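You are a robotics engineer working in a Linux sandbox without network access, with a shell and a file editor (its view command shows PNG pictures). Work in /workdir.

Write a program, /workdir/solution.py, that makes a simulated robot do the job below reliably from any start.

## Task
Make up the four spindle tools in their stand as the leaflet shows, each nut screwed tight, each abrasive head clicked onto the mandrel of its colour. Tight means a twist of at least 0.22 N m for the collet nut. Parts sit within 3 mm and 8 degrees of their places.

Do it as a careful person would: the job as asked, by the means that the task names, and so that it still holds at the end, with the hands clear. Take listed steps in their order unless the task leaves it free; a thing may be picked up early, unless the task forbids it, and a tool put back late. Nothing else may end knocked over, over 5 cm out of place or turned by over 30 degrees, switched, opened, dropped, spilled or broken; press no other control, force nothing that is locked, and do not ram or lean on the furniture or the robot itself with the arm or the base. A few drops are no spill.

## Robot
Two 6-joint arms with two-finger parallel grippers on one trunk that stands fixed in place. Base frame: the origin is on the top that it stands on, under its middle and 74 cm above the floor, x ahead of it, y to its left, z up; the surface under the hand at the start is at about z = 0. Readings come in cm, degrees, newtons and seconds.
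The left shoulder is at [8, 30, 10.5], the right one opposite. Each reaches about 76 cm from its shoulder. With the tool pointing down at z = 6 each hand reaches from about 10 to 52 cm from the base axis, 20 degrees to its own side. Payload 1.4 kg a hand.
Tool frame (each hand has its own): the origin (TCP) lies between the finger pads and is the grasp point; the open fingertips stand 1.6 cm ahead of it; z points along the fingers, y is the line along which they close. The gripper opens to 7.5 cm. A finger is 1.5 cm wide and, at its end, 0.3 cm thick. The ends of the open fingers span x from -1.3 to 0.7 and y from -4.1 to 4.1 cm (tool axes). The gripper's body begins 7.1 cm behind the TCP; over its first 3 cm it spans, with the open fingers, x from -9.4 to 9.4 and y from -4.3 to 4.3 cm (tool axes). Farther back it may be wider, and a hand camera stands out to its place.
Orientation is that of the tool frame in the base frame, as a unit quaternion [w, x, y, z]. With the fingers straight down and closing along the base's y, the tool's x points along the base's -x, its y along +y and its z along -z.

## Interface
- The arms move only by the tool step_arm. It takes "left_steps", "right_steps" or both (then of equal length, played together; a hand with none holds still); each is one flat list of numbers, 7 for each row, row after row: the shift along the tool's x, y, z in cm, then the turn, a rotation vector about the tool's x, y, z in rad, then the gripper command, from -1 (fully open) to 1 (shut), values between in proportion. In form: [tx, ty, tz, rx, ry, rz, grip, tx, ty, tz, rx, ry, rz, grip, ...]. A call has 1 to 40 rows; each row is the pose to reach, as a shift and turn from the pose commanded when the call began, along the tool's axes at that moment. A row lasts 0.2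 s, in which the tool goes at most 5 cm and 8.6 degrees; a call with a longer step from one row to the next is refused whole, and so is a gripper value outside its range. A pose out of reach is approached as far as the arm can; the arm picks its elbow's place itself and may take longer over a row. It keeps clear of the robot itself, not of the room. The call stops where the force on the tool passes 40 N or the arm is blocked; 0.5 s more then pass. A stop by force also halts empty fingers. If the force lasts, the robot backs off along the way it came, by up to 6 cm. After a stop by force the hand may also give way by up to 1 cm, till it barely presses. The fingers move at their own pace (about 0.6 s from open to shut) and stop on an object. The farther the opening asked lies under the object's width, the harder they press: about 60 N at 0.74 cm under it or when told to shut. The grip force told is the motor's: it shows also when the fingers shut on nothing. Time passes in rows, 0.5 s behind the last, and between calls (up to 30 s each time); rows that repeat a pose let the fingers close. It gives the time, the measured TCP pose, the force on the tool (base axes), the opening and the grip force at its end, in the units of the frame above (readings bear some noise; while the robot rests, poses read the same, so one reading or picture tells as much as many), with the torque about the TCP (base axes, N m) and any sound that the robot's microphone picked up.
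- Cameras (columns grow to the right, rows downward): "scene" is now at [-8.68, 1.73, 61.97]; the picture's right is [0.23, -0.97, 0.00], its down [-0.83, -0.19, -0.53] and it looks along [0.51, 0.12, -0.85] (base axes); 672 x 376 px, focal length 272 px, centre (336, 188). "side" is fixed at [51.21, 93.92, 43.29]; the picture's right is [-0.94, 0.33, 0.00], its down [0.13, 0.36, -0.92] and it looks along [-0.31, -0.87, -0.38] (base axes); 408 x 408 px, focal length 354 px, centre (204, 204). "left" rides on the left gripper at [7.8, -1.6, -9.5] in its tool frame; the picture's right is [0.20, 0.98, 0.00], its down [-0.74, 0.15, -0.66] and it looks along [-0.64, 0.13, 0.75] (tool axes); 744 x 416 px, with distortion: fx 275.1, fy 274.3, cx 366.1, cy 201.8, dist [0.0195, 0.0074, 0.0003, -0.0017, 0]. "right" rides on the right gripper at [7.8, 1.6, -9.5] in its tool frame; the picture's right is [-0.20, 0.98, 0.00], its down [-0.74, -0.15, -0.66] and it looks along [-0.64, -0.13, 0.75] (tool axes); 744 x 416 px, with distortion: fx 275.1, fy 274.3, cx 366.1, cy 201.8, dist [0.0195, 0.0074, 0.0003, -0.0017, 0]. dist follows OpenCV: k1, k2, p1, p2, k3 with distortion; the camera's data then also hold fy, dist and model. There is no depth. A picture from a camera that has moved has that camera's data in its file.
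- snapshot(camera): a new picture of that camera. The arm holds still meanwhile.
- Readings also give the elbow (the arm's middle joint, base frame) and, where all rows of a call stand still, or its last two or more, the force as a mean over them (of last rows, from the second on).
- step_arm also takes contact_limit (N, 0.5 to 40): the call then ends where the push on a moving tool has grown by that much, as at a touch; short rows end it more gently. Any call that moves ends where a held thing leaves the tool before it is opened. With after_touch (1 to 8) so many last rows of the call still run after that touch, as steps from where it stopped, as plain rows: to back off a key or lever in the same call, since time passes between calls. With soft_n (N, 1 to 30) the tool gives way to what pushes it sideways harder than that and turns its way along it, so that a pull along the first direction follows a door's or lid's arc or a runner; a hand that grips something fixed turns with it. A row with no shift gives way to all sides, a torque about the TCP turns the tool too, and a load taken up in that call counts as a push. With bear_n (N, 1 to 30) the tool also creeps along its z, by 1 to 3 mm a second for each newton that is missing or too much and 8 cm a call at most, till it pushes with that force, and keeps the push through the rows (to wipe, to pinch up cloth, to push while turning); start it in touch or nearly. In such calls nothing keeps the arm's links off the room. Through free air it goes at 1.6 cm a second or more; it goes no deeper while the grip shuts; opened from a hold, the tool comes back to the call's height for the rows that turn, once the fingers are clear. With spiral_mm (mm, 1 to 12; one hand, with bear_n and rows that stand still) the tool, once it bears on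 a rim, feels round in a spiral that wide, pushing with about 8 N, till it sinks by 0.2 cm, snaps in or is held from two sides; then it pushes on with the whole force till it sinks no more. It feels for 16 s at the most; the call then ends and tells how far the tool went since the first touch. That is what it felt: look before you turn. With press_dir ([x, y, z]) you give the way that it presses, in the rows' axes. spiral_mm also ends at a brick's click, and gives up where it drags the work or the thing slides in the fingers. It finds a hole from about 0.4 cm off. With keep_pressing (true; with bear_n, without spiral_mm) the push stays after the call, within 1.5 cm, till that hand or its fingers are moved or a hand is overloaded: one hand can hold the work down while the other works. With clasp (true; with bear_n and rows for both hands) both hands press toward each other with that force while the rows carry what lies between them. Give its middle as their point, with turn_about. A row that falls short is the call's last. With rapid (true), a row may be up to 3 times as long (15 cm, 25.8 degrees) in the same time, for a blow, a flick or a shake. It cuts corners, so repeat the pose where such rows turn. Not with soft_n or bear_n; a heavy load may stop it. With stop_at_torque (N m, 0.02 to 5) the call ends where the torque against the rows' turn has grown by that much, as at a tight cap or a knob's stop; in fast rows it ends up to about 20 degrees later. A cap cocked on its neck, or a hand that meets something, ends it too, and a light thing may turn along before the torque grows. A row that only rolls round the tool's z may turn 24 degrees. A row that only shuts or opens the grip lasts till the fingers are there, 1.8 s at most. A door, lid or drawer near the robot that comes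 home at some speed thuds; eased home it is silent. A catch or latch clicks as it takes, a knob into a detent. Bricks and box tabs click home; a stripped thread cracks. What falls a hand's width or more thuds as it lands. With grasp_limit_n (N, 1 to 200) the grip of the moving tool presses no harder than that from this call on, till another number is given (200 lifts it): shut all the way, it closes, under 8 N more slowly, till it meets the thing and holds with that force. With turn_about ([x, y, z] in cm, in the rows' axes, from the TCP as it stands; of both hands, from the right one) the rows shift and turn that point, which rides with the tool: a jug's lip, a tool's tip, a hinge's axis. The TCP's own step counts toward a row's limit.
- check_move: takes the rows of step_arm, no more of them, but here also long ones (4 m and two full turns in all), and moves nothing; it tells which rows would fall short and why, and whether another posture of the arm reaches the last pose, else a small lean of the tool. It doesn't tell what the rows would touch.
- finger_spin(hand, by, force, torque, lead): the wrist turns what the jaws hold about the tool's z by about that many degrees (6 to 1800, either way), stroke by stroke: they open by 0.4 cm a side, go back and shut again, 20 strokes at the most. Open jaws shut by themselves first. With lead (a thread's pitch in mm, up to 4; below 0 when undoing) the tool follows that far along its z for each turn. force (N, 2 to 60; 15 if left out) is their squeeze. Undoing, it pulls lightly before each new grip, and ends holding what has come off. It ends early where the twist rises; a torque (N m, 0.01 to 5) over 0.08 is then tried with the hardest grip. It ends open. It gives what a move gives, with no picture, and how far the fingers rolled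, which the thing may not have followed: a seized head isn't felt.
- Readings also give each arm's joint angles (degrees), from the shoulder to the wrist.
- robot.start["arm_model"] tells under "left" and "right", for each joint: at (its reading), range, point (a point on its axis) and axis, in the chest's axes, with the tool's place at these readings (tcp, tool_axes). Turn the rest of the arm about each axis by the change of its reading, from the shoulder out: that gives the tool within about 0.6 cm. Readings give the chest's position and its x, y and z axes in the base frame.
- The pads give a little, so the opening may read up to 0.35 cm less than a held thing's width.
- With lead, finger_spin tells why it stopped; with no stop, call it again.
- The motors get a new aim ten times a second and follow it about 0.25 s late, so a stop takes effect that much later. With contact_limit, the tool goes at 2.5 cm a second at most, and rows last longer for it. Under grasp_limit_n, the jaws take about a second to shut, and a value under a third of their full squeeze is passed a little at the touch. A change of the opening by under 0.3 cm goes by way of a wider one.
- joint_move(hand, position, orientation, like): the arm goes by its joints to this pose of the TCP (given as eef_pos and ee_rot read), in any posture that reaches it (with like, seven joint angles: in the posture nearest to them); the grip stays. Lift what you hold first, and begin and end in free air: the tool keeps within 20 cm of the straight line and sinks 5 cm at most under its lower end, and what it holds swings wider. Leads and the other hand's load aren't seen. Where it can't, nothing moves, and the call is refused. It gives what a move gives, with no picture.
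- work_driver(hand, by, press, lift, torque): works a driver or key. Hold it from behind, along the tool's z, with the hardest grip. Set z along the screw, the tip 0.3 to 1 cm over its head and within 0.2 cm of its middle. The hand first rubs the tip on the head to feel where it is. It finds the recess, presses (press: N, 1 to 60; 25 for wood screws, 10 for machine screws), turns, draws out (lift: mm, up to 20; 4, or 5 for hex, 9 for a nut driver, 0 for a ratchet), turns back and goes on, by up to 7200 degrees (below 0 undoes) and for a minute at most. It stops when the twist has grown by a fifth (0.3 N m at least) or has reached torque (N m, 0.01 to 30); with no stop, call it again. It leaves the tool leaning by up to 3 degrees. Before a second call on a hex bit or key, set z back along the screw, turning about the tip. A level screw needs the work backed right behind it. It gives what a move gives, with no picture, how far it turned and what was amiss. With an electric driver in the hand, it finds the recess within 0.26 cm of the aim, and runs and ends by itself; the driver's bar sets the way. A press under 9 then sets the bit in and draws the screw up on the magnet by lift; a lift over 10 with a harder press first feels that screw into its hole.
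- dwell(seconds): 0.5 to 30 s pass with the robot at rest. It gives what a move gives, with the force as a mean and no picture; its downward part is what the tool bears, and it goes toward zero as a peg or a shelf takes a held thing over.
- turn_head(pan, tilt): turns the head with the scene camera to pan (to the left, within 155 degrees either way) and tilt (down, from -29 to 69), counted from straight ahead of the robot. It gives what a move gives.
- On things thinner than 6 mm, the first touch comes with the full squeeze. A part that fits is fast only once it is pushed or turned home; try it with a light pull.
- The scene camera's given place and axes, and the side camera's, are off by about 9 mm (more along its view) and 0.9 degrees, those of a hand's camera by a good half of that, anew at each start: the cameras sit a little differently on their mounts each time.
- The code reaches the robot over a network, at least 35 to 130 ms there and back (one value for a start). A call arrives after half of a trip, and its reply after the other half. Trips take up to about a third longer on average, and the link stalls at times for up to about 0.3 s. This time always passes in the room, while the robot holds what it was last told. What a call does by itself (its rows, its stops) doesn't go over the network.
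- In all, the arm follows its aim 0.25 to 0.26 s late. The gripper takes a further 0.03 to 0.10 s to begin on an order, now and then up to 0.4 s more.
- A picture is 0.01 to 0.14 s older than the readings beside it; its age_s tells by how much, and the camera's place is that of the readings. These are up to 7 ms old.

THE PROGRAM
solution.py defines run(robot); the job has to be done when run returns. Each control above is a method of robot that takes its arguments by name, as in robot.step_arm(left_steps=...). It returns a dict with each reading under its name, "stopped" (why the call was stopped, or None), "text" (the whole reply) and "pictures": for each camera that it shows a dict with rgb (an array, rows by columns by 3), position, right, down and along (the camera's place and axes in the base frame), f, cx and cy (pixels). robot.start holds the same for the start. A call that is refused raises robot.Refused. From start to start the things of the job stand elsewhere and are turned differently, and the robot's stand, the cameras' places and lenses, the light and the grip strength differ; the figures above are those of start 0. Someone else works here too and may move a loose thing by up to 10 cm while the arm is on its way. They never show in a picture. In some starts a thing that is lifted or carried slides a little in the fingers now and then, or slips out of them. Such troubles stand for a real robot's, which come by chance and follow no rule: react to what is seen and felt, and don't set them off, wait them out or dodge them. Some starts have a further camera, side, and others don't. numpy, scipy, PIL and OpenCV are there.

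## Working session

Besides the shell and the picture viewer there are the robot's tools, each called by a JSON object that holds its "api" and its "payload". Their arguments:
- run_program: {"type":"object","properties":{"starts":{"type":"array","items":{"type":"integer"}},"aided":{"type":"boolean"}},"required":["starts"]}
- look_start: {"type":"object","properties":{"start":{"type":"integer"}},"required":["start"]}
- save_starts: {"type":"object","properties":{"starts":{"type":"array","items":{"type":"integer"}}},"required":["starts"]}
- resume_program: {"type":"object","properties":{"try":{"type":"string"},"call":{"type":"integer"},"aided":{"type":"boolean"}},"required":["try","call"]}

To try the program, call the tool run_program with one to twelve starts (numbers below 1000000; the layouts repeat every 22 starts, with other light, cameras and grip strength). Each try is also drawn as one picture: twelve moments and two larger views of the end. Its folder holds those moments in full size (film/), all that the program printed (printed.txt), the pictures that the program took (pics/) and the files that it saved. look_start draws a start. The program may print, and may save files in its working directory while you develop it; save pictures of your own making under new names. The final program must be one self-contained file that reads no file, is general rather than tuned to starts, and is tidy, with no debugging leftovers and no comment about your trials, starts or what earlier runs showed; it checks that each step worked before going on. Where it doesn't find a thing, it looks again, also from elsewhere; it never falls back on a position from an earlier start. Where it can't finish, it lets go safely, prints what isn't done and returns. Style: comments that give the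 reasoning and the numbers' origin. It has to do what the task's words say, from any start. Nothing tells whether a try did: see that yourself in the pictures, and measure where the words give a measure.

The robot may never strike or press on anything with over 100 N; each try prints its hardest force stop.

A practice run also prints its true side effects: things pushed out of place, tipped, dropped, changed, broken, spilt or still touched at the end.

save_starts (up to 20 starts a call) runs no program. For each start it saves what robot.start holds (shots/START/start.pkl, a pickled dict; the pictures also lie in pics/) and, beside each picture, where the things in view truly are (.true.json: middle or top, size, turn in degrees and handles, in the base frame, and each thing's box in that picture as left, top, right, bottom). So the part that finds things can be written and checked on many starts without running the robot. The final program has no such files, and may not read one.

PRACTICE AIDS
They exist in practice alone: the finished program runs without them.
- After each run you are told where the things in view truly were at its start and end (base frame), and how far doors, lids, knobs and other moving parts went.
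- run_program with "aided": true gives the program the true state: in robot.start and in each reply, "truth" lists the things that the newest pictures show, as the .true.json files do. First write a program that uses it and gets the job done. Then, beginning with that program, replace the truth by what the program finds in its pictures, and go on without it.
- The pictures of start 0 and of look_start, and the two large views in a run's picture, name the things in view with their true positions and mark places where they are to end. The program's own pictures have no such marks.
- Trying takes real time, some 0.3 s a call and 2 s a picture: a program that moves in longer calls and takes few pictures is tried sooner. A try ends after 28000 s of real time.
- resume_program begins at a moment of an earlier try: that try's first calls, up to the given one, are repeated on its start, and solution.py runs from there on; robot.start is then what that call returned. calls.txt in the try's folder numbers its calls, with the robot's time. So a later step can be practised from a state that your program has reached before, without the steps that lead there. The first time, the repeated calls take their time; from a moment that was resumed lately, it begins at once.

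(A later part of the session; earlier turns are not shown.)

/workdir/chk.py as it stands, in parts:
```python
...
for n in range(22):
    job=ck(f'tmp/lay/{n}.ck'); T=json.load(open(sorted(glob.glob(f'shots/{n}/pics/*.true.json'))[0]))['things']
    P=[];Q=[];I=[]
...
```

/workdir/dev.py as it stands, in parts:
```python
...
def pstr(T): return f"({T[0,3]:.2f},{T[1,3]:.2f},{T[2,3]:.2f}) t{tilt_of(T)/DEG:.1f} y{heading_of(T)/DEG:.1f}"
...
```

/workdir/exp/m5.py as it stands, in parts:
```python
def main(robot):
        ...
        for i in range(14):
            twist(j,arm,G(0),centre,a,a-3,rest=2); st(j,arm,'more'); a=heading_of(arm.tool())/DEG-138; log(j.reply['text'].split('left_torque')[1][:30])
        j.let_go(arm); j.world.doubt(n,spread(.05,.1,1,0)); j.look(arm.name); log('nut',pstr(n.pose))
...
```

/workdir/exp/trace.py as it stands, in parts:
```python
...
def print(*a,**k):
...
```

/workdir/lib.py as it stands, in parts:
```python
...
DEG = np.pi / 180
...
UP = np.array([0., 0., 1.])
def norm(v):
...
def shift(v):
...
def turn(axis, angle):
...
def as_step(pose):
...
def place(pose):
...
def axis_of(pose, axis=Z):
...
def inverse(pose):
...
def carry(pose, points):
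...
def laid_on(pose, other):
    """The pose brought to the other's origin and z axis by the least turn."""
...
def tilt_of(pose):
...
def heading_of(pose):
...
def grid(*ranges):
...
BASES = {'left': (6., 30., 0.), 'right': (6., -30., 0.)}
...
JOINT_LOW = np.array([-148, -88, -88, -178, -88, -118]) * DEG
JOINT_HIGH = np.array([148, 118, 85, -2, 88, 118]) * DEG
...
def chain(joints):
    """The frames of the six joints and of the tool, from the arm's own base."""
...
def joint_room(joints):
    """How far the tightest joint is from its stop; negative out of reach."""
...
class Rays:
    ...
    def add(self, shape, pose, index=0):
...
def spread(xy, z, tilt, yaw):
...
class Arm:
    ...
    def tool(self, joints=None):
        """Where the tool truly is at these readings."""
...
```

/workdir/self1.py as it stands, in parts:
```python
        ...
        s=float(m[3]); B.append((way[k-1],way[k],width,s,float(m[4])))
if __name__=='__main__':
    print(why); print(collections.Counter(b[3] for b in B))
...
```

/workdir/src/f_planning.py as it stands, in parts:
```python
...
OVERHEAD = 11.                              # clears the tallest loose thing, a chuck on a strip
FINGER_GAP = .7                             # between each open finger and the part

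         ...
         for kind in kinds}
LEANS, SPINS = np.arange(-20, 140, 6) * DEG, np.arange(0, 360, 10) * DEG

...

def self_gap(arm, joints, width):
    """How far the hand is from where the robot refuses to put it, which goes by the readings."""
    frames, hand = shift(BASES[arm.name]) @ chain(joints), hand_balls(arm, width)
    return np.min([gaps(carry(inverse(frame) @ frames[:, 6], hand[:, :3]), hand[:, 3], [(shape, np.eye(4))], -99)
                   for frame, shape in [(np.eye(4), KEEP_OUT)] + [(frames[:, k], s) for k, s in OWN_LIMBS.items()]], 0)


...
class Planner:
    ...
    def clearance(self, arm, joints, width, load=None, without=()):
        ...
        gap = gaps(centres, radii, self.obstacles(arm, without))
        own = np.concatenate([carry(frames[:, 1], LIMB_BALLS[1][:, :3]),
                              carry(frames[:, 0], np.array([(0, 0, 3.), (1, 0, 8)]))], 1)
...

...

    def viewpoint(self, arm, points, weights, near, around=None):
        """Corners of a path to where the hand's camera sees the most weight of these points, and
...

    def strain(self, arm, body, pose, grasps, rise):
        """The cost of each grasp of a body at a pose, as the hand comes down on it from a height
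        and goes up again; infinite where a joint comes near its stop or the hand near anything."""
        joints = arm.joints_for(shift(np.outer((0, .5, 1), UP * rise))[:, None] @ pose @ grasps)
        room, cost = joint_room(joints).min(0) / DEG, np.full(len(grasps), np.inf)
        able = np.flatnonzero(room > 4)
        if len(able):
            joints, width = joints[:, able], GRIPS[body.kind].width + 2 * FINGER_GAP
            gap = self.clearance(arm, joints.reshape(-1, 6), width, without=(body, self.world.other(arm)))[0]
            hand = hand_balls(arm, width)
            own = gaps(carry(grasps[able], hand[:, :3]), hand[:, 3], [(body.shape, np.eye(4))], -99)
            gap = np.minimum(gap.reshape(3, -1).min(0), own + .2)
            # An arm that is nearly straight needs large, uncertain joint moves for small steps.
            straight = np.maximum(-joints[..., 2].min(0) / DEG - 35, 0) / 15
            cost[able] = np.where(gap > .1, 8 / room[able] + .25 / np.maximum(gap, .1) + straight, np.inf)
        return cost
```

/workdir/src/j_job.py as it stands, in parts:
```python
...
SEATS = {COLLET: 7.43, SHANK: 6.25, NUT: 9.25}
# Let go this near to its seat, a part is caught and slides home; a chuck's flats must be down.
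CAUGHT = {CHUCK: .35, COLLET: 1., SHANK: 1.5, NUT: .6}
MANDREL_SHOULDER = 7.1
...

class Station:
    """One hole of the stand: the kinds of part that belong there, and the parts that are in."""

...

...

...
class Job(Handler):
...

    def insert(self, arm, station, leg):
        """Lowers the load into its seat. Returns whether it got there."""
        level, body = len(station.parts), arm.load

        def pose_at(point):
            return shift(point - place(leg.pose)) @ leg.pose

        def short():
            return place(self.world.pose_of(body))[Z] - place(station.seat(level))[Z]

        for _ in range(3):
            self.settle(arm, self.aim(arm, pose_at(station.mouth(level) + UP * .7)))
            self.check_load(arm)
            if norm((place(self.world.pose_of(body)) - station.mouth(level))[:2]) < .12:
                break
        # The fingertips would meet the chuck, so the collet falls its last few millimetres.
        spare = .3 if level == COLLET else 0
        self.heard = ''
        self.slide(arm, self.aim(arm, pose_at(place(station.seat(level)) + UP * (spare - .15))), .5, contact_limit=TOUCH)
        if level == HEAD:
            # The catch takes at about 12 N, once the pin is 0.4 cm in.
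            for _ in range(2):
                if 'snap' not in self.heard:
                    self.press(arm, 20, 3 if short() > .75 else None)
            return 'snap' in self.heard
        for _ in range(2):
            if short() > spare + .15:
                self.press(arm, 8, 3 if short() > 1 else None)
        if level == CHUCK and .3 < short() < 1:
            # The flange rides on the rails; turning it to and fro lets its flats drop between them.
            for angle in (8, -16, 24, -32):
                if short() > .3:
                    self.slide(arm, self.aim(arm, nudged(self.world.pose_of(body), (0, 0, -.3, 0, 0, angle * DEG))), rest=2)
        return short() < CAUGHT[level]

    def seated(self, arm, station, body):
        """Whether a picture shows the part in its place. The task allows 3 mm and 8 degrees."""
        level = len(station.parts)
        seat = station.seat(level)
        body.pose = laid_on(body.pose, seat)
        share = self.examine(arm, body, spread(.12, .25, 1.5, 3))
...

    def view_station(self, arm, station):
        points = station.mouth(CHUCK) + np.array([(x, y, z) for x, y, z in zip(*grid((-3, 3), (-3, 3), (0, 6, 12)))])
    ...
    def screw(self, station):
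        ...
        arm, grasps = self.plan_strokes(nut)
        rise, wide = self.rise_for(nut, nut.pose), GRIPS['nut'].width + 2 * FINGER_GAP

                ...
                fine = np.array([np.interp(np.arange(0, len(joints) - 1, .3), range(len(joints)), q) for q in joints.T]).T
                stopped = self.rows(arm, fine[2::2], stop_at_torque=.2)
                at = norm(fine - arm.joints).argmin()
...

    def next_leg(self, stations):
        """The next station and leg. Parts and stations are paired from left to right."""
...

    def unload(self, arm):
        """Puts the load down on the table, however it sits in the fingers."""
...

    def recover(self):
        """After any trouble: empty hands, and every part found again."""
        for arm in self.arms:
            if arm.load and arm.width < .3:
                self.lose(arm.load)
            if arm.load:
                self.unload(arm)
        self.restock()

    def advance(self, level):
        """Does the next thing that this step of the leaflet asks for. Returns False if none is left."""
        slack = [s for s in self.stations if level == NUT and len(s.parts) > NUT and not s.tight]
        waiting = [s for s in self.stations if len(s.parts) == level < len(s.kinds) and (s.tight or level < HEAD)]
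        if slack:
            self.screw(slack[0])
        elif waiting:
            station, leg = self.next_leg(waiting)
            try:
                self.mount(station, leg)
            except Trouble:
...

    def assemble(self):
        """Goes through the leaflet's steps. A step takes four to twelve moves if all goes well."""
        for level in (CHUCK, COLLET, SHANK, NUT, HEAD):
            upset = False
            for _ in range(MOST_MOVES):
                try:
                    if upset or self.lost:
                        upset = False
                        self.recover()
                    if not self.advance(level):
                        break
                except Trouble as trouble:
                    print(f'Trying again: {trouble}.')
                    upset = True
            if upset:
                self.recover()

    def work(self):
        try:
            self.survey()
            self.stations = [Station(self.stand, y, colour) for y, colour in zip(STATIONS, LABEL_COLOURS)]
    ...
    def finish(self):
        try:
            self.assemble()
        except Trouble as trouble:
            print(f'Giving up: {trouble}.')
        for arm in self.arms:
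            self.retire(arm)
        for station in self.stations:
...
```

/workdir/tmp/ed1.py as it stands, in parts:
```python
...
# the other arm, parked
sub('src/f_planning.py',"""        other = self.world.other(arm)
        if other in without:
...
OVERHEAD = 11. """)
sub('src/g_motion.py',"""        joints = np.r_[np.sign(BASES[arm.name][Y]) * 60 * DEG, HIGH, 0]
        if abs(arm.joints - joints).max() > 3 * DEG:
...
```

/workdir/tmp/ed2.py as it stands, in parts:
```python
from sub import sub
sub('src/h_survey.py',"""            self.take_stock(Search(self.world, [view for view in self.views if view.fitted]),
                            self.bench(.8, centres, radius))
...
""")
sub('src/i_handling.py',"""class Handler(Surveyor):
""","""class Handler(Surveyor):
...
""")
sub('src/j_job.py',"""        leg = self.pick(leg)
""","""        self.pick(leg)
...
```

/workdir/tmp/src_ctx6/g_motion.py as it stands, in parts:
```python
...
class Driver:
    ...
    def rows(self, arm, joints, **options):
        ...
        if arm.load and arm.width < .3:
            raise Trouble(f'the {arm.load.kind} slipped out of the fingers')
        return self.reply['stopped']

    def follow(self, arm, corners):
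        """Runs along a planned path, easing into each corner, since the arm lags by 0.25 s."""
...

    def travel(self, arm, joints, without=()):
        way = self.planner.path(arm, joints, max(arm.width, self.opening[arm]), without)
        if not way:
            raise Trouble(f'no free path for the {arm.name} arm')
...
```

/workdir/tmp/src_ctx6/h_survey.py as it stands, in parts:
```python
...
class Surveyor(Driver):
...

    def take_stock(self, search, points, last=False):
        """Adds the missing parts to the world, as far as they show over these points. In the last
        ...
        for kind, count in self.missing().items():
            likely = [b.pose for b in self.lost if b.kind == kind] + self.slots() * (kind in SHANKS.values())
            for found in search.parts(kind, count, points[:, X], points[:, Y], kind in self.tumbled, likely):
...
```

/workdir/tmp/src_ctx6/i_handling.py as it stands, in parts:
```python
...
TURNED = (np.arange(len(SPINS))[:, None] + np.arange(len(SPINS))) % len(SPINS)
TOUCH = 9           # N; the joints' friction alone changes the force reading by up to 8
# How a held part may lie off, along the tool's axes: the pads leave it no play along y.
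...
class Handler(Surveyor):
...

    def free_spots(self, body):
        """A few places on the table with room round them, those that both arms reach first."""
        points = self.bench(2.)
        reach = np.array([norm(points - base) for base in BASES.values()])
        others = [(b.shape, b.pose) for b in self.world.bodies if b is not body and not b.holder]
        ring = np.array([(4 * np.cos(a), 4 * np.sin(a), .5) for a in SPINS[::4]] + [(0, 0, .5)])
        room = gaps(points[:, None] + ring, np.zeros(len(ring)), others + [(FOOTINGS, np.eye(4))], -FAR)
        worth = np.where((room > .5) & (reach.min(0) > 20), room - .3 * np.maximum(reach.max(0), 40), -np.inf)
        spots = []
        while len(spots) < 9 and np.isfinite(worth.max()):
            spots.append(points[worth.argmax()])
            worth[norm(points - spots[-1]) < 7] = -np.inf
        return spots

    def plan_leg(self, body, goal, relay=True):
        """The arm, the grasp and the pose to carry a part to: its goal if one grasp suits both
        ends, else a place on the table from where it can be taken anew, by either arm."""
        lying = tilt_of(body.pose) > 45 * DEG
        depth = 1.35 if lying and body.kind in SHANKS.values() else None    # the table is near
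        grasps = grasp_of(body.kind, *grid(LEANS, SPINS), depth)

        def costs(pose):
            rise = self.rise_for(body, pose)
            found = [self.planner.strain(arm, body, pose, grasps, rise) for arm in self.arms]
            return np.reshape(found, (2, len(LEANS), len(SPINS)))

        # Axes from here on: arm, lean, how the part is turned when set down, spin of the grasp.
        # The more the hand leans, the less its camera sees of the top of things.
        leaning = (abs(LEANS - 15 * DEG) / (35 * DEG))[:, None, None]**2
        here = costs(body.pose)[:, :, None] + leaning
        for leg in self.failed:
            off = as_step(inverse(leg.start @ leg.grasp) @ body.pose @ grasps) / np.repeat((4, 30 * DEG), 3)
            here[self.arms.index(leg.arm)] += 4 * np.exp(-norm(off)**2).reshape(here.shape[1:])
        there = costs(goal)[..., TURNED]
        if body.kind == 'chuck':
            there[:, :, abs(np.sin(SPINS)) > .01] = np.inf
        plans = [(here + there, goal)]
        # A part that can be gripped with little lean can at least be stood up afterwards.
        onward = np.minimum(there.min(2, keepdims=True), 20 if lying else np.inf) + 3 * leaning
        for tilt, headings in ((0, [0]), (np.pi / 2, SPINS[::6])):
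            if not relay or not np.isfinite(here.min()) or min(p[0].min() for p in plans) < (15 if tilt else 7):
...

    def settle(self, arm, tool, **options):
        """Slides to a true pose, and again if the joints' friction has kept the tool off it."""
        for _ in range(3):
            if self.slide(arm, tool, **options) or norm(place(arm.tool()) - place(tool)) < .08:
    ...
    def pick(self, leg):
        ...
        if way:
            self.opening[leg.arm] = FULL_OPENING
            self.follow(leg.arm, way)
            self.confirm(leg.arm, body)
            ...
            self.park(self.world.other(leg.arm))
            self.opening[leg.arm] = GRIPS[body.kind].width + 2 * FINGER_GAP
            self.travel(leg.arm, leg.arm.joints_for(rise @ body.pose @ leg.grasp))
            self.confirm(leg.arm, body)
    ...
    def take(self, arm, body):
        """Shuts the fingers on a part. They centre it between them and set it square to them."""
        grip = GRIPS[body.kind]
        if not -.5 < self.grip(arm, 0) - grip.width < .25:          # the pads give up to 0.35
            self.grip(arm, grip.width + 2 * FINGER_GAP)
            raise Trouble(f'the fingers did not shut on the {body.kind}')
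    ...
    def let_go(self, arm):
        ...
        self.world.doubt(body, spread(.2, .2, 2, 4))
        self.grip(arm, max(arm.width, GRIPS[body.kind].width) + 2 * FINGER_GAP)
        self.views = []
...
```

```bash
cd /workdir; export OMP_NUM_THREADS=1; python - <<'E'
from sub import sub
f='src/f_planning.py'
sub(f,'''def self_gap(arm, joints, width):
    """How far the hand is from where the robot refuses to put it, which goes by the readings."""
    frames, hand = shift(BASES[arm.name]) @ chain(joints), hand_balls(arm, width)
''','''def self_gap(arm, joints, hand):
    """How far a hand's balls are from where the robot refuses to go; it judges by its readings."""
    frames = shift(BASES[arm.name]) @ chain(joints)
''')
sub(f,"FINGER_GAP = .7                             # between each open finger and the part","FINGER_GAPS = (.7, .5, .35)                 # between each open finger and the part, as room allows")
sub(f,"LEANS, SPINS = np.arange(-20, 140, 6) * DEG, np.arange(0, 360, 10) * DEG","LEANS, SPINS = np.arange(-136, 140, 4) * DEG, np.arange(0, 360, 10) * DEG")
s=open(f).read()
a=s.index("        own = np.concatenate([carry(frames[:, 1]"); b=s.index("    def viewpoint(")
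s=s[:a]+'''        own = self_gap(arm, joints, hand)   # has its margin built in, so it only has to be positive
        return np.where(own > 0, gap, np.minimum(gap, own)), (centres[..., Z] - radii).min(1)

    def path(self, arm, goal, width):
        """Corners of a free path in joint space: straight if it can be, else by way of height.
        Since things may have been moved, it keeps overhead except near its ends."""
        load = load_balls(arm.load.shape, arm.load.pose) if arm.load else None
        start = arm.joints
        end_gaps, end_lows = self.clearance(arm, np.array([start, goal]), width, load)

        def grade(corners):
            """3 for a roomy path overhead, 2 for a roomy one, 1 for a tight one, 0 if it is blocked."""
            joints = np.vstack([np.linspace(a, b, int(abs(b - a).max() / (2 * DEG)) + 2)
                                for a, b in zip(corners, corners[1:])])
            tips = place(arm.tool(joints))
            off = tips[:, None] - tips[[0, -1]]
            gap, low = self.clearance(arm, joints, width, load)
            # Near its ends a path cannot be asked for more room than the ends have.
            tight, roomy = ((gap > (end_gaps - .2 * abs(end_gaps) - .05 + growth * norm(off)).min(1).clip(max=most)).all()
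                            for growth, most in ((.05, .7), (.2, 2.5)))
            high = (low > (end_lows - 1 + .5 * norm(off[..., :2])).min(1).clip(max=OVERHEAD)).all()
            return int(tight) + roomy + (roomy and high)

        def raised(joints, part):
            return np.r_[joints[0], joints[1:5] + part * (HIGH - joints[1:5]), joints[5]]

        ways = [[]] + [[raised((start + goal) / 2, part)] for part in (.3, .6)]
        outs, ins = ([[], above(arm, end)] + [[raised(end, part)] for part in (.3, .6, 1)] +
                     [above(arm, end) + [raised(end, 1)]] for end in (start, goal))
        ways += [out + into[::-1] for out in outs for into in ins]
        ways.sort(key=lambda way: abs(np.diff([start, *way, goal], axis=0)).max(1).sum() + .2 * len(way))
        for _ in range(40):
            wander = self.world.random.normal(size=(2, 6)) * (.2, .15, .15, .3, .3, .5)
            way = np.array([raised(start, .5), raised(goal, .5)]) + wander
            ways.append(list(np.clip(way, JOINT_LOW + .1, JOINT_HIGH - .1)))
        best, found = 0, None
        for way in ways:
            best, found = max((best, found), (grade([start, *way, goal]), way + [goal]), key=lambda b: b[0])
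            if best == 3:
                break
        return found

'''+s[b:]
a=s.index("    def strain(")
s=s[:a]+'''    def strain(self, arm, body, pose, grasps, rise):
        """The cost of each grasp of a body at a pose, as the hand comes down on it from a height
        and goes up again; infinite where a joint comes near its stop or the hand near anything."""
        tools, width = pose @ grasps, GRIPS[body.kind].width + 2 * FINGER_GAPS[-1]
        hand, cost = hand_balls(arm, width), np.full(len(grasps), np.inf)
        able = np.flatnonzero((carry(tools, hand[:, :3])[..., Z] - hand[:, 3]).min(1) > .1)
        joints = arm.joints_for(shift(np.outer((0, .5, 1), UP * rise))[:, None] @ tools[able])
        room = joint_room(joints).min(0) / DEG
        able, joints, room = able[room > 4], joints[:, room > 4], room[room > 4]
        if len(able):
            gap = self.clearance(arm, joints.reshape(-1, 6), width, without=(body, self.world.other(arm)))[0]
            own = gaps(carry(grasps[able], hand[:, :3]), hand[:, 3], [(body.shape, np.eye(4))], -99)
            gap = np.minimum(gap.reshape(3, -1).min(0), own + .5)
            # An arm that is nearly straight needs large, uncertain joint moves for small steps.
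            straight = np.maximum(-joints[..., 2].min(0) / DEG - 35, 0) / 15
            cost[able] = np.where(gap > .1, 8 / room + .25 / np.maximum(gap, .1) + straight, np.inf)
        return cost

    def opening(self, arm, body, joints):
        """How far to open the fingers round a body, so that they are as clear of it as of all else."""
        def room(gap):
            width = GRIPS[body.kind].width + 2 * gap
            return min(gap, self.clearance(arm, joints[None], width, without=(body, self.world.other(arm)))[0][0] + .1)
        return GRIPS[body.kind].width + 2 * max(FINGER_GAPS, key=lambda gap: room(gap) + .1 * gap)
'''
open(f,'w').write(s)

f='src/g_motion.py'
sub(f,'''    def travel(self, arm, joints, without=()):
        way = self.planner.path(arm, joints, max(arm.width, self.opening[arm]), without)
''','''    def travel(self, arm, joints):
        way = self.planner.path(arm, joints, max(arm.width, self.opening[arm]))
''')
sub(f,'''            raise Trouble(f'the {arm.load.kind} slipped out of the fingers')
''','''            raise Trouble(f'the {arm.load.kind} slipped out of the fingers')
        if "robot's body" in self.reply['text']:
            raise Trouble(f'the {arm.name} arm would have met the robot')
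''')

f='src/i_handling.py'
s=open(f).read()
a=s.index("    def free_spots("); b=s.index("    def settle(")
s=s[:a]+'''    def free_spots(self, body):
        """A few places on the table with room round them, those that both arms reach first."""
        points = self.bench(2.)
        reach = np.array([norm(points - base) for base in BASES.values()])
        others = [(b.shape, b.pose) for b in self.world.bodies if b is not body and not b.holder]
        ring = np.array([(4 * np.cos(a), 4 * np.sin(a), .5) for a in SPINS[::4]] + [(0, 0, .5)])
        room = gaps(points[:, None] + ring, np.zeros(len(ring)), others + [(KEEP_OUT, np.eye(4))], -FAR)
        # What falls over there must not roll off the table, or out of the hands' reach.
        safe = (room > .5) & (reach.min(0) > 20) & (norm(points) > 15) & (points[:, X] > 10)
        worth, spots = np.where(safe, room - .3 * np.maximum(reach.max(0), 40), -np.inf), []
        while len(spots) < 9 and np.isfinite(worth.max()):
            spots.append(points[worth.argmax()])
            worth[norm(points - spots[-1]) < 7] = -np.inf
        return spots

    def relays(self, body, lying):
        """Poses in which a part can wait to be taken anew. On the middle of the block the hand may
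        lean farther than on the table."""
        spots = self.free_spots(body) + [place(b.pose) + UP * b.shape.height for b in self.all('block')]
        if lying:
            return [resting(body.shape, *spot, np.pi / 2, heading, 0) for spot in spots for heading in SPINS[::6]]
        if body.kind in SHANKS.values():    # too thin to stand by itself
            taken = [place(b.pose) for b in self.world.bodies if b.kind in NEEDED and not b.holder]
            return [slot for slot in self.slots() if norm(taken - place(slot)).min() > 2]
        return list(shift(spots))

    def plan_leg(self, body, goal, relay=True):
        """The arm, the grasp and the pose to carry a part to: its goal if one grasp suits both
        ends, else the first of the relays by which it gets there at the least cost."""
        lying = tilt_of(body.pose) > 45 * DEG
        depth = 1.35 if lying and body.kind in SHANKS.values() else None    # the table is near
        grasps = grasp_of(body.kind, *grid(LEANS, SPINS), depth)

        def costs(pose, fussy=1):
            """By arm, lean, how the part is turned from this pose, and spin of the grasp."""
            rise, tools = self.rise_for(body, pose), pose @ grasps
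            # The more the hand leans, the less its camera sees of the top of things.
            lean = np.arctan2(-tools[:, Z, X], -tools[:, Z, Z])
            found = [self.planner.strain(arm, body, pose, grasps, rise) + fussy * ((lean - 15 * DEG) / (50 * DEG))**2
                     for arm in self.arms]
            return np.reshape(found, (2, len(LEANS), len(SPINS))).astype(np.float32)[..., TURNED]

        here = costs(body.pose)[:, :, :1]
        for leg in self.failed:
            off = as_step(inverse(leg.start @ leg.grasp) @ body.pose @ grasps) / np.repeat((4, 30 * DEG), 3)
            here[self.arms.index(leg.arm)] += 4 * np.exp(-norm(off)**2).reshape(here.shape[1:])
        # A wrist that leans over 35 degrees gives way under the push that a head needs.
        there = costs(goal, 25 if body.kind in HEADS.values() else 1.5)
        if body.kind == 'chuck':
            there[:, :, abs(np.sin(SPINS)) > .01] = np.inf
        plans, stops = [(there, goal)], []
        for laid in (False, True):
            if not relay or not np.isfinite(here.min()) or min((here + p[0]).min() for p in plans) < (20 if laid else 8):
                break
            stops += [(costs(pose), pose) for pose in self.relays(body, laid)]
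            for _ in range(3):              # each round allows for one more relay on the way
                onward = np.min([cost.min(2, keepdims=True) for cost, _ in plans], 0)
                plans[1:] = [(cost + RELAY + (cost + onward).min((0, 1, 3))[:, None], pose) for cost, pose in stops]
        total, pose = min(((here + cost, pose) for cost, pose in plans), key=lambda plan: plan[0].min())
        arm, lean, turned, spin = np.unravel_index(total.argmin(), total.shape)
        return SimpleNamespace(body=body, start=body.pose, goal=goal, pose=pose @ turn(Z, SPINS[turned]),
                               arm=self.arms[arm], grasp=grasp_of(body.kind, LEANS[lean], SPINS[spin], depth),
                               last=pose is goal, cost=total.min())

'''+s[b:]
open(f,'w').write(s)
sub(f,"TOUCH = 9 ","RELAY = 3           # what it costs to put a part down and take it again; a good grasp costs under 1\nTOUCH = 9 ")
sub(f,'''            self.opening[leg.arm] = FULL_OPENING
            self.follow(leg.arm, way)''','''            self.opening[leg.arm] = GRIPS[body.kind].width + 2 * FINGER_GAPS[0]
            self.follow(leg.arm, way)''')
sub(f,'''            self.opening[leg.arm] = GRIPS[body.kind].width + 2 * FINGER_GAP
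            self.travel(''','''            opening = self.planner.opening(leg.arm, body, leg.arm.joints_for(body.pose @ leg.grasp))
            if abs(opening - leg.arm.width) > .2:
                self.grip(leg.arm, opening)
            self.travel(''')
sub(f,'''        grip = GRIPS[body.kind]
        if not -.5 < self.grip(arm, 0) - grip.width < .25:          # the pads give up to 0.35
            self.grip(arm, grip.width + 2 * FINGER_GAP)''','''        grip, opening = GRIPS[body.kind], self.opening[arm]
        if not -.5 < self.grip(arm, 0) - grip.width < .25:          # the pads give up to 0.35
            self.grip(arm, opening)''')
sub(f,"self.grip(arm, max(arm.width, GRIPS[body.kind].width) + 2 * FINGER_GAP)","self.grip(arm, max(arm.width + .7, self.planner.opening(arm, body, arm.joints)))")
sub('src/j_job.py',"GRIPS['nut'].width + 2 * FINGER_GAP","GRIPS['nut'].width + 2 * FINGER_GAPS[0]")
E
./build.sh; cat > sim.py <<'E'
"""Offline planning simulator: perfect tracking and perception."""
from rep import *
import time,traceback,lib
class Sim(Job):
    def start(s):
        s.reply={'stopped':None,'text':'','left_torque':[0,0,1],'right_torque':[0,0,1]}; s.notes=[]; s.t=0; s.legs=[]; s.sliding=False
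        s.stations=[Station(s.stand,y,c) for y,c in zip(STATIONS,LABEL_COLOURS)]; return s
    def rows(s,arm,joints,**o):
        q=np.array(joints); s.t+=.2*len(q)+.8; arm.joints=q[-1]
        if not arm.load and s.opening[arm]>0: arm.width=s.opening[arm]
        g=self_gap(arm,q,hand_balls(arm,arm.width)).min()
        if g<-.3: s.notes.append(f'SELF {g:.1f}')
        if 'bear_n' in o: s.heard='snap'
        return 'torque' if 'stop_at_torque' in o else None
    def grip(s,arm,opening,**o):
        s.opening[arm]=opening; s.t+=1.3
        if opening==0:
            b=min((b for b in s.world.bodies if b.kind in NEEDED),key=lambda b:norm(place(b.pose@shift(UP*GRIPS[b.kind].height))-place(arm.tool()))); arm.width=GRIPS[b.kind].width
        else: arm.width=opening
        return arm.width
    def examine(s,arm,body,*a,**k): s.t+=1; return .9
    def look(s,*a,**k): return {}
    def restock(s,*a,**k): pass
    def mount(s,station,leg):
        b=leg.body; s.legs.append(f"{b.kind[:3]}{leg.arm.name[0].upper()}{np.arctan2(*(-inverse(leg.grasp)[[X,Z],Z]))/DEG:.0f}{'' if leg.last else '>(%.0f,%.0f,%.0f)t%.0f'%(*place(leg.pose),tilt_of(leg.pose)/DEG)}:{leg.cost:.0f}")
        return Job.mount(s,station,leg)
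    def plan_strokes(s,nut):
        r=Job.plan_strokes(s,nut); s.legs.append(f'S{len(r[1])}'); return r
def load(n): j=ck(f'tmp/lay/{n}.ck'); j.__class__=Sim; return j.start()
def quiet(j):
    lib.print=lambda *a:j.notes.append(a[0].replace('Trying again: ','')) if not j.notes or j.notes[-1]!=a[0].replace('Trying again: ','') else None
if __name__=='__main__':
    lib.MOST_MOVES=14
    for n in map(int,sys.argv[1:]):
        j=load(n); quiet(j); t=time.process_time(); j.finish()
        print(n,[len(s.parts) for s in j.stations],f'cpu{time.process_time()-t:.0f}',' '.join(l for l in j.legs if '>' in l or (':' in l and (int(l.split(':')[1])>4 or not 0<int(l[4:].split(':')[0])<40))),[l for l in j.legs if l[0]=='S'],j.notes[:6],flush=True)
E
(python sim.py 0 1 2 3 4 5 6 7 8 9 10 > tmp/simA.txt 2>&1 &  python sim.py 11 12 13 14 15 16 17 18 19 20 21 > tmp/simB.txt 2>&1; wait); cat tmp/simA.txt tmp/simB.txt
```

```text
Still running in the background as job /tmp/bash_jobs.1000/c3bd1614e91e (pid 7130).
```

```bash
cd /workdir; cat tmp/simA.txt tmp/simB.txt; ps aux | grep sim.py | head
```

```text
0 [1, 1, 1, 1] cpu225 chuL-68>(41,9,0)t0:8 [] ['no collet was found within reach.', 'Not done: the router bit tool still lacks its collet, router bit, nut.', 'Not done: the flap wheel tool still lacks its collet, red mandrel, nut, flap wheel.', 'Not done: the felt bob tool still lacks its collet, blue mandrel, nut, felt bob.', 'Not done: the disc pad tool still lacks its collet, yellow mandrel, nut, disc pad.']
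1 [1, 1, 1, 1] cpu142 chuL40:2 chuR44:2 [] ['no collet was found within reach.', 'Not done: the router bit tool still lacks its collet, router bit, nut.', 'Not done: the flap wheel tool still lacks its collet, red mandrel, nut, flap wheel.', 'Not done: the felt bob tool still lacks its collet, blue mandrel, nut, felt bob.', 'Not done: the disc pad tool still lacks its collet, yellow mandrel, nut, disc pad.']
2 [1, 1, 1, 1] cpu269  [] ['no collet was found within reach.', 'Not done: the router bit tool still lacks its collet, router bit, nut.', 'Not done: the flap wheel tool still lacks its collet, red mandrel, nut, flap wheel.', 'Not done: the felt bob tool still lacks its collet, blue mandrel, nut, felt bob.', 'Not done: the disc pad tool still lacks its collet, yellow mandrel, nut, disc pad.']
3 [1, 1, 1, 1] cpu270 chuL-84>(38,36,7)t90:9 chuL52:3 [] ['no collet was found within reach.', 'Not done: the router bit tool still lacks its collet, router bit, nut.', 'Not done: the flap wheel tool still lacks its collet, red mandrel, nut, flap wheel.', 'Not done: the felt bob tool still lacks its collet, blue mandrel, nut, felt bob.', 'Not done: the disc pad tool still lacks its collet, yellow mandrel, nut, disc pad.']
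11 [1, 1, 1, 1] cpu242 chuR44:2 [] ['no collet was found within reach.', 'Not done: the router bit tool still lacks its collet, router bit, nut.', 'Not done: the flap wheel tool still lacks its collet, red mandrel, nut, flap wheel.', 'Not done: the felt bob tool still lacks its collet, blue mandrel, nut, felt bob.', 'Not done: the disc pad tool still lacks its collet, yellow mandrel, nut, disc pad.']
12 [1, 1, 1, 1] cpu139  [] ['no collet was found within reach.', 'Not done: the router bit tool still lacks its collet, router bit, nut.', 'Not done: the flap wheel tool still lacks its collet, red mandrel, nut, flap wheel.', 'Not done: the felt bob tool still lacks its collet, blue mandrel, nut, felt bob.', 'Not done: the disc pad tool still lacks its collet, yellow mandrel, nut, disc pad.']
13 [1, 1, 1, 1] cpu211  [] ['no collet was found within reach.', 'Not done: the router bit tool still lacks its collet, router bit, nut.', 'Not done: the flap wheel tool still lacks its collet, red mandrel, nut, flap wheel.', 'Not done: the felt bob tool still lacks its collet, blue mandrel, nut, felt bob.', 'Not done: the disc pad tool still lacks its collet, yellow mandrel, nut, disc pad.']
14 [1, 1, 1, 1] cpu218  [] ['no collet was found within reach.', 'Not done: the router bit tool still lacks its collet, router bit, nut.', 'Not done: the flap wheel tool still lacks its collet, red mandrel, nut, flap wheel.', 'Not done: the felt bob tool still lacks its collet, blue mandrel, nut, felt bob.', 'Not done: the disc pad tool still lacks its collet, yellow mandrel, nut, disc pad.']
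agent     7275  0.0  0.0   4320  2652 ?        S    08:44   0:00 grep sim.py
```

```bash
kill -- -$(cat /tmp/bash_jobs.1000/c3bd1614e91e/pid); sleep 1; pkill -f sim.py; cd /workdir; export OMP_NUM_THREADS=1; python - <<'E'
from sub import sub
f='src/j_job.py'
s=open(f).read()
a=s.index("    def insert("); b=s.index("    def view_station(")
s=s[:a]+'''    def insert(self, arm, station, leg):
        """Lowers the load into its seat. Returns whether it got there."""
        level, body = len(station.parts), arm.load

        def lower_to(point, step=1.2, angle=0, **options):
            pose = shift(point - place(leg.pose)) @ leg.pose @ turn(Z, angle * DEG)
            self.settle(arm, self.aim(arm, pose), tries=1 if options else 3, step=step, **options)

        def off(point):
            return place(self.world.pose_of(body)) - point

        for _ in range(3):
            lower_to(station.mouth(level) + UP * .7)
            self.check_load(arm)
            if norm(off(station.mouth(level))[:2]) < .12:
                break
        # The fingertips would meet the chuck, so the collet falls its last few millimetres.
        seat, self.heard = place(station.seat(level)) + UP * .3 * (level == COLLET), ''
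        lower_to(seat - UP * .15, .5, contact_limit=TOUCH)
        for _ in range(2):
            if norm(off(seat)[:2]) > ASTRAY or 'snap' in self.heard:
                break
            if level == HEAD:               # the catch takes at about 12 N, once the pin is 0.4 cm in
                self.press(arm, 20, 3 if off(seat)[Z] > .85 else None)
            elif off(seat)[Z] > .15:
                self.press(arm, 8, 3 if off(seat)[Z] > 1 else None)
        for angle in (7, -7, 0) if level == CHUCK else ():
            # If the flange rides on the rails, turning it to and fro lets its flats drop between them.
            if .3 < off(seat)[Z] < 1:
                lower_to(seat + UP * .2, angle=angle, rest=2)
        if level == HEAD:
            return 'snap' in self.heard
        return off(seat)[Z] < CAUGHT[level] and norm(off(seat)[:2]) < ASTRAY

    def seated(self, arm, station, body):
        """Whether a picture shows the part in its place. The task allows 3 mm and 8 degrees."""
        level, sigmas = len(station.parts), spread(.12, .25, 1.5, 3)
        body.pose = laid_on(body.pose, station.seat(level))
        for attempt in range(2):
            share = self.examine(arm, body, sigmas)
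            off = place(body.pose) - place(station.seat(level))
            low, high = SEEN_OFF[level]
            if (share or 0) >= SURE and norm(off[:2]) < .3 and low < off[Z] < high and tilt_of(body.pose) < 6 * DEG:
                if level == SHANK:          # its tip shows poorly, but it can only stand on the chuck's floor
                    body.nudge(np.r_[-UP * off[Z], 0, 0, 0])
                return True
            if attempt or not self.view_station(arm, station):
                break
        if share is None or level == HEAD:  # nothing speaks against what was felt, or heard to snap
            body.pose = laid_on(body.pose, station.seat(level))
            return True
        if share < SURE:
            self.tumbled.add(body.kind)
            self.lose(body)
        return False

'''+s[b:]
a=s.index("    def next_leg("); b=s.index("    def unload(")
s=s[:a]+'''    def homes(self, kind):
        return super().homes(kind) + [s.seat(len(s.parts)) for s in self.stations if s.kinds[len(s.parts):][:1] == [kind]]

    def next_leg(self, stations):
        """The next station and leg. A part that has come to rest on the stand goes first, to the
        nearest station; the others are paired with the stations from left to right."""
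        level, pairs = len(stations[0].parts), []
        for kind in dict.fromkeys(station.kinds[level] for station in stations):
            parts = sorted((b for b in self.all(kind) if b not in self.fast), key=lambda b: -b.middle()[Y])
            wanting = [station for station in stations if station.kinds[level] == kind]
            pairs += zip(wanting, parts)
            for body, station in itertools.product(parts, wanting):
                if norm((body.middle() - station.mouth(CHUCK))[:2]) < 3.6 and body.middle()[Z] > STAND_TOP - 1:
                    pairs.insert(0, (station, body))
        # What one part blocks is free once that part is gone, so the easy ones go first.
        for relay, limit in ((False, 4), (True, np.inf)):
            for station, body in pairs:
                # Planned a little high: the fingers stay above the chuck as the collet goes in.
                leg = self.plan_leg(body, shift(UP * .5 * (level == COLLET)) @ station.seat(level), relay)
                if leg.cost < limit:
                    return station, leg
        raise Stuck(f'no {stations[0].kinds[level]} was found within reach')

'''+s[b:]
a=s.index("    def recover("); b=s.index("    def advance(")
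s=s[:a]+'''    def recover(self):
        """After any trouble: empty hands, and what has just gone missing found again."""
        for arm in self.arms:
            if arm.load and arm.width < .3:
                self.lose(arm.load)
            if arm.load:
                self.unload(arm)
        if self.lost:
            self.restock()

    def start_afresh(self, level):
        """Forgets the loose parts that this step needs, and looks for them all over the bench."""
        for body in list(self.world.bodies):
            if body not in self.fast and any(s.kinds[level:level + 1] == [body.kind] for s in self.stations):
                self.tumbled.add(body.kind)
                self.lose(body)
        self.restock()

'''+s[b:]
a=s.index("    def assemble("); b=s.index("    def work(")
s=s[:a]+'''    def assemble(self):
        """Goes through the leaflet's steps. A step takes four to twelve moves if all goes well."""
        for level in (CHUCK, COLLET, SHANK, NUT, HEAD):
            dead_ends, afresh = 0, False
            for _ in range(MOST_MOVES):
                try:
                    self.recover()
                    if afresh:
                        afresh = False
                        self.start_afresh(level)
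                    if not self.advance(level):
                        break
                except (Trouble, self.robot.Refused) as trouble:
                    afresh = isinstance(trouble, Stuck)
                    dead_ends += afresh
                    print(f'{"Trying again" if dead_ends < 3 else "Leaving this step"}: {trouble}.')
                    if dead_ends == 3:
                        break

'''+s[b:]
s=s.replace('''        try:
            self.assemble()
        except Trouble as trouble:
            print(f'Giving up: {trouble}.')
        for arm''','''        self.assemble()
        for arm''')
open(f,'w').write(s)
sub(f,'''# Let go this near to its seat, a part is caught and slides home; a chuck's flats must be down.
CAUGHT = {CHUCK: .35, COLLET: 1., SHANK: 1.5, NUT: .6}''','''# Let go this near to its seat, a part is caught and slides home.
CAUGHT = {CHUCK: 1., COLLET: .7, SHANK: 1.5, NUT: .6}
ASTRAY = 1.         # farther than this off the station's axis, a part has missed its hole
# How far below and above its seat a part may seem to be. A nut may be a few turns down already.
SEEN_OFF = {CHUCK: (-.3, .2), COLLET: (-.3, .25), SHANK: (-.6, .9), NUT: (-.7, .25), HEAD: (-.4, .3)}''')
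sub(f,'''class Station:''','''class Stuck(Trouble):
    """There is nothing left to try with the parts as they are believed to lie."""


class Station:''')
f='src/i_handling.py'
sub(f,'''    def settle(self, arm, tool, **options):
        """Slides to a true pose, and again if the joints' friction has kept the tool off it."""
        for _ in range(3):''','''    def settle(self, arm, tool, tries=3, **options):
        """Slides to a true pose, and again if the joints' friction has kept the tool off it."""
        for _ in range(tries):''')
f='src/h_survey.py'
sub(f,'''    def take_stock(''','''    def homes(self, kind):
        """Poses off the table in which a kind of part may be found."""
        return self.slots() if kind in SHANKS.values() else []

    def take_stock(''')
sub(f,"+ self.slots() * (kind in SHANKS.values())","+ self.homes(kind)")
sub('sim.py',"    def restock(s,*a,**k): pass\n","    def restock(s,*a,**k): pass\n    def start_afresh(s,level): raise Fail\n")
sub('sim.py',"class Sim(Job):","class Fail(BaseException): pass\nclass Sim(Job):")
sub('sim.py',"s.legs=[]; s.sliding=False","s.legs=[]; s.robot=SimpleNamespace(Refused=KeyboardInterrupt)")
sub('sim.py',"t=time.process_time(); j.finish()","t=time.process_time()\n        try: j.finish()\n        except Fail: pass")
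E
./build.sh; (timeout 550 python sim.py 0 1 2 3 4 5 6 7 8 9 10 > tmp/simA.txt 2>&1 &  timeout 550 python sim.py 11 12 13 14 15 16 17 18 19 20 21 > tmp/simB.txt 2>&1; wait); cat tmp/simA.txt tmp/simB.txt
```

```text
0 [4, 5, 5, 5] cpu10 chuL-68>(41,9,0)t0:8 rouR56:4 bluR48:3 ['S13', 'S13', 'S13', 'S13'] []
1 [2, 2, 1, 2] cpu2 chuL40:2 chuR44:2 colL52:3 [] ['no collet was found within reach.']
2 [4, 5, 5, 5] cpu10 colL-20:4 felR-4>(15,-1,0)t0:7 ['S13', 'S13', 'S13', 'S13'] []
3 [4, 5, 5, 5] cpu12 chuL-84>(38,36,7)t90:9 chuL52:3 rouL52:4 bluL52:4 ['S13', 'S13', 'S13', 'S13'] []
4 [4, 5, 5, 5] cpu7 nutL44:4 nutR44:4 ['S13', 'S13', 'S13', 'S13'] []
5 [4, 5, 5, 5] cpu7 chuL52:3 ['S13', 'S13', 'S13', 'S13'] []
6 [4, 5, 5, 5] cpu8 rouR48:4 redL48:3 ['S13', 'S13', 'S13', 'S13'] []
7 [4, 5, 5, 5] cpu11 chuL52:2 colR40:2 colL56:4 flaR0>(21,-6,0)t0:6 ['S13', 'S13', 'S13', 'S13'] []
8 [4, 5, 5, 5] cpu10 colL44:3 rouL52:4 bluR48:3 nutL-12:4 nutL48:5 felR36:7 ['S13', 'S13', 'S13', 'S13'] []
9 [4, 5, 5, 5] cpu12 chuL52:3 chuL88>(31,40,5)t0:8 rouL48:3 nutL40:3 ['S12', 'S13', 'S13', 'S13'] ['no free path for the left arm.']
10 [2, 2, 1, 2] cpu3  [] ['no collet was found within reach.']
11 [4, 5, 5, 5] cpu7 chuR44:2 ['S13', 'S13', 'S13', 'S13'] []
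12 [2, 1, 2, 2] cpu3  [] ['no collet was found within reach.']
13 [4, 5, 5, 5] cpu6 nutR44:4 ['S13', 'S13', 'S13', 'S13'] []
14 [2, 1, 2, 2] cpu3  [] ['no collet was found within reach.']
15 [4, 5, 5, 5] cpu9 rouR48:4 ['S13', 'S13', 'S13', 'S13'] []
16 [4, 5, 5, 5] cpu9 chuR40:2 nutR40:4 nutR40:4 felR48>(13,9,0)t0:6 ['S12', 'S13', 'S13', 'S12'] ['no free path for the right arm.']
17 [4, 5, 5, 5] cpu6 nutL44:3 ['S13', 'S13', 'S13', 'S13'] []
18 [4, 5, 5, 5] cpu8 bluL48:3 felR16>(15,-0,0)t0:6 ['S12', 'S13', 'S13', 'S13'] []
19 [4, 5, 5, 5] cpu11 chuR-48>(15,-3,0)t0:8 nutL48:4 nutR48:4 nutR-4>(15,-1,0)t0:8 ['S12', 'S13', 'S12', 'S13'] []
20 [3, 4, 4, 4] cpu7 rouR48:4 redR48:3 ['S13', 'S13', 'S13'] ['no nut was found within reach.']
21 [4, 5, 5, 5] cpu7  ['S13', 'S12', 'S13', 'S13'] []
```

```bash
cd /workdir; export OMP_NUM_THREADS=1; cat > hard.py <<'E'
from sim import *
import pickle
for n in (1,10,12,14,20):
    j=load(n); quiet(j)
    try: j.finish()
    except Fail: pass
    level=min(len(s.parts) for s in j.stations); st=[s for s in j.stations if len(s.parts)==level][0]
    b=[b for b in j.all(st.kinds[level]) if b not in j.fast][0]
    G=grasp_of(b.kind,*grid(LEANS,SPINS)); print(n,b.kind,pstr(b.pose),'station',st.seat(level)[:3,3])
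    for arm in j.arms:
        for name,pose in(('here',b.pose),('there',shift(UP*.5)@st.seat(level))):
            c=j.planner.strain(arm,b,pose,G,j.rise_for(b,pose)).reshape(len(LEANS),-1); print('  ',arm.name,name,(LEANS[np.isfinite(c.min(1))]/DEG).round().astype(int)[[0,-1]] if np.isfinite(c.min()) else None,c.min().round(1))
    print('   near',[(o.kind,o.middle().round(1),round(heading_of(o.pose)/DEG)) for o in j.world.bodies if o is not b and norm(o.middle()-b.middle())<(19 if o.kind in LANDMARKS else 10)])
    # any orientation
    R=Rotation.random(300000,random_state=1).as_matrix(); T=np.tile(np.eye(4),(len(R),1,1)); T[:,:3,:3]=R; T=T[R[:,2,2]<0]
    p=place(b.pose@shift(UP*GRIPS[b.kind].height)); T=shift(p)@T@shift((.1,0,-GRIPS[b.kind].depth))
    skew=np.arcsin(abs(T[:,:3,1]@axis_of(b.pose)))/DEG
    for arm in j.arms:
        q=arm.joints_for(T); k=np.flatnonzero(joint_room(q)>3*DEG)[:20000]
        if not len(k): continue
        g=np.concatenate([j.planner.clearance(arm,q[kk],GRIPS[b.kind].width+1.2,without=(b,j.world.other(arm)))[0] for kk in np.array_split(k,10)]); ok=k[g>.15]
        print('  ',arm.name,'any: reach',len(k),'free',len(ok),'by skew',np.histogram(skew[ok],[0,5,10,15,20,30,45,60,75,90])[0])
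E
python hard.py
```

```text
1 collet (31.84,-9.58,1.14) t88.5 y122.8 station [ 33.01 -31.16   8.78]
   left here None inf
   left there [60 92] 1.1
   right here None inf
   right there [-64  88] 1.1
   near [('stand', array([ 33. , -27.6,   3.3]), 0), ('block', array([36.1, -0. ,  2.6]), 0), ('short strip', array([24. ,  1.5,  0.7]), 0), ('chuck', array([ 33. , -16.8,   6.2]), 0)]
   left any: reach 20000 free 0 by skew [0 0 0 0 0 0 0 0 0]
   right any: reach 20000 free 0 by skew [0 0 0 0 0 0 0 0 0]
10 collet (12.96,34.25,0.00) t0.0 y-156.9 station [33.06  8.73  8.78]
   left here None inf
   left there [-68  92] 1.1
   right here None inf
   right there [-64  92] 1.2
   near [('short strip', array([24.1, 41.4,  0.7]), 0)]
   left any: reach 20000 free 627 by skew [  0   3  15  28  92 377 112   0   0]
   right any: reach 20000 free 95 by skew [ 0  0  0  0  0  0 30 65  0]
12 collet (28.96,41.66,1.30) t92.9 y-145.4 station [33.02 26.06  8.78]
   left here None inf
   left there [-64  88] 1.1
   right here None inf
   right there [48 92] 1.2
   near [('block', array([36. , 50. ,  2.6]), 0), ('short strip', array([24. , 51.5,  0.7]), 0)]
   left any: reach 20000 free 200 by skew [ 0  0  0  1 23 59 46 54 17]
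   right any: reach 3774 free 0 by skew [0 0 0 0 0 0 0 0 0]
14 collet (-1.45,19.83,0.00) t0.0 y-154.0 station [28.14  1.28  8.78]
   left here None inf
   left there [-64  92] 1.1
   right here None inf
   right there [-64  92] 1.1
   near []
   left any: reach 20000 free 0 by skew [0 0 0 0 0 0 0 0 0]
   right any: reach 20000 free 10 by skew [0 0 2 4 4 0 0 0 0]
20 nut (45.68,1.39,0.00) t0.0 y89.4 station [33.08 13.34 10.6 ]
   left here None inf
   left there [-80  92] 0.5
   right here None inf
   right there [-80  96] 0.4
   near [('stand', array([33.1,  2.5,  3.3]), 0)]
   left any: reach 20000 free 0 by skew [0 0 0 0 0 0 0 0 0]
   right any: reach 20000 free 0 by skew [0 0 0 0 0 0 0 0 0]
```

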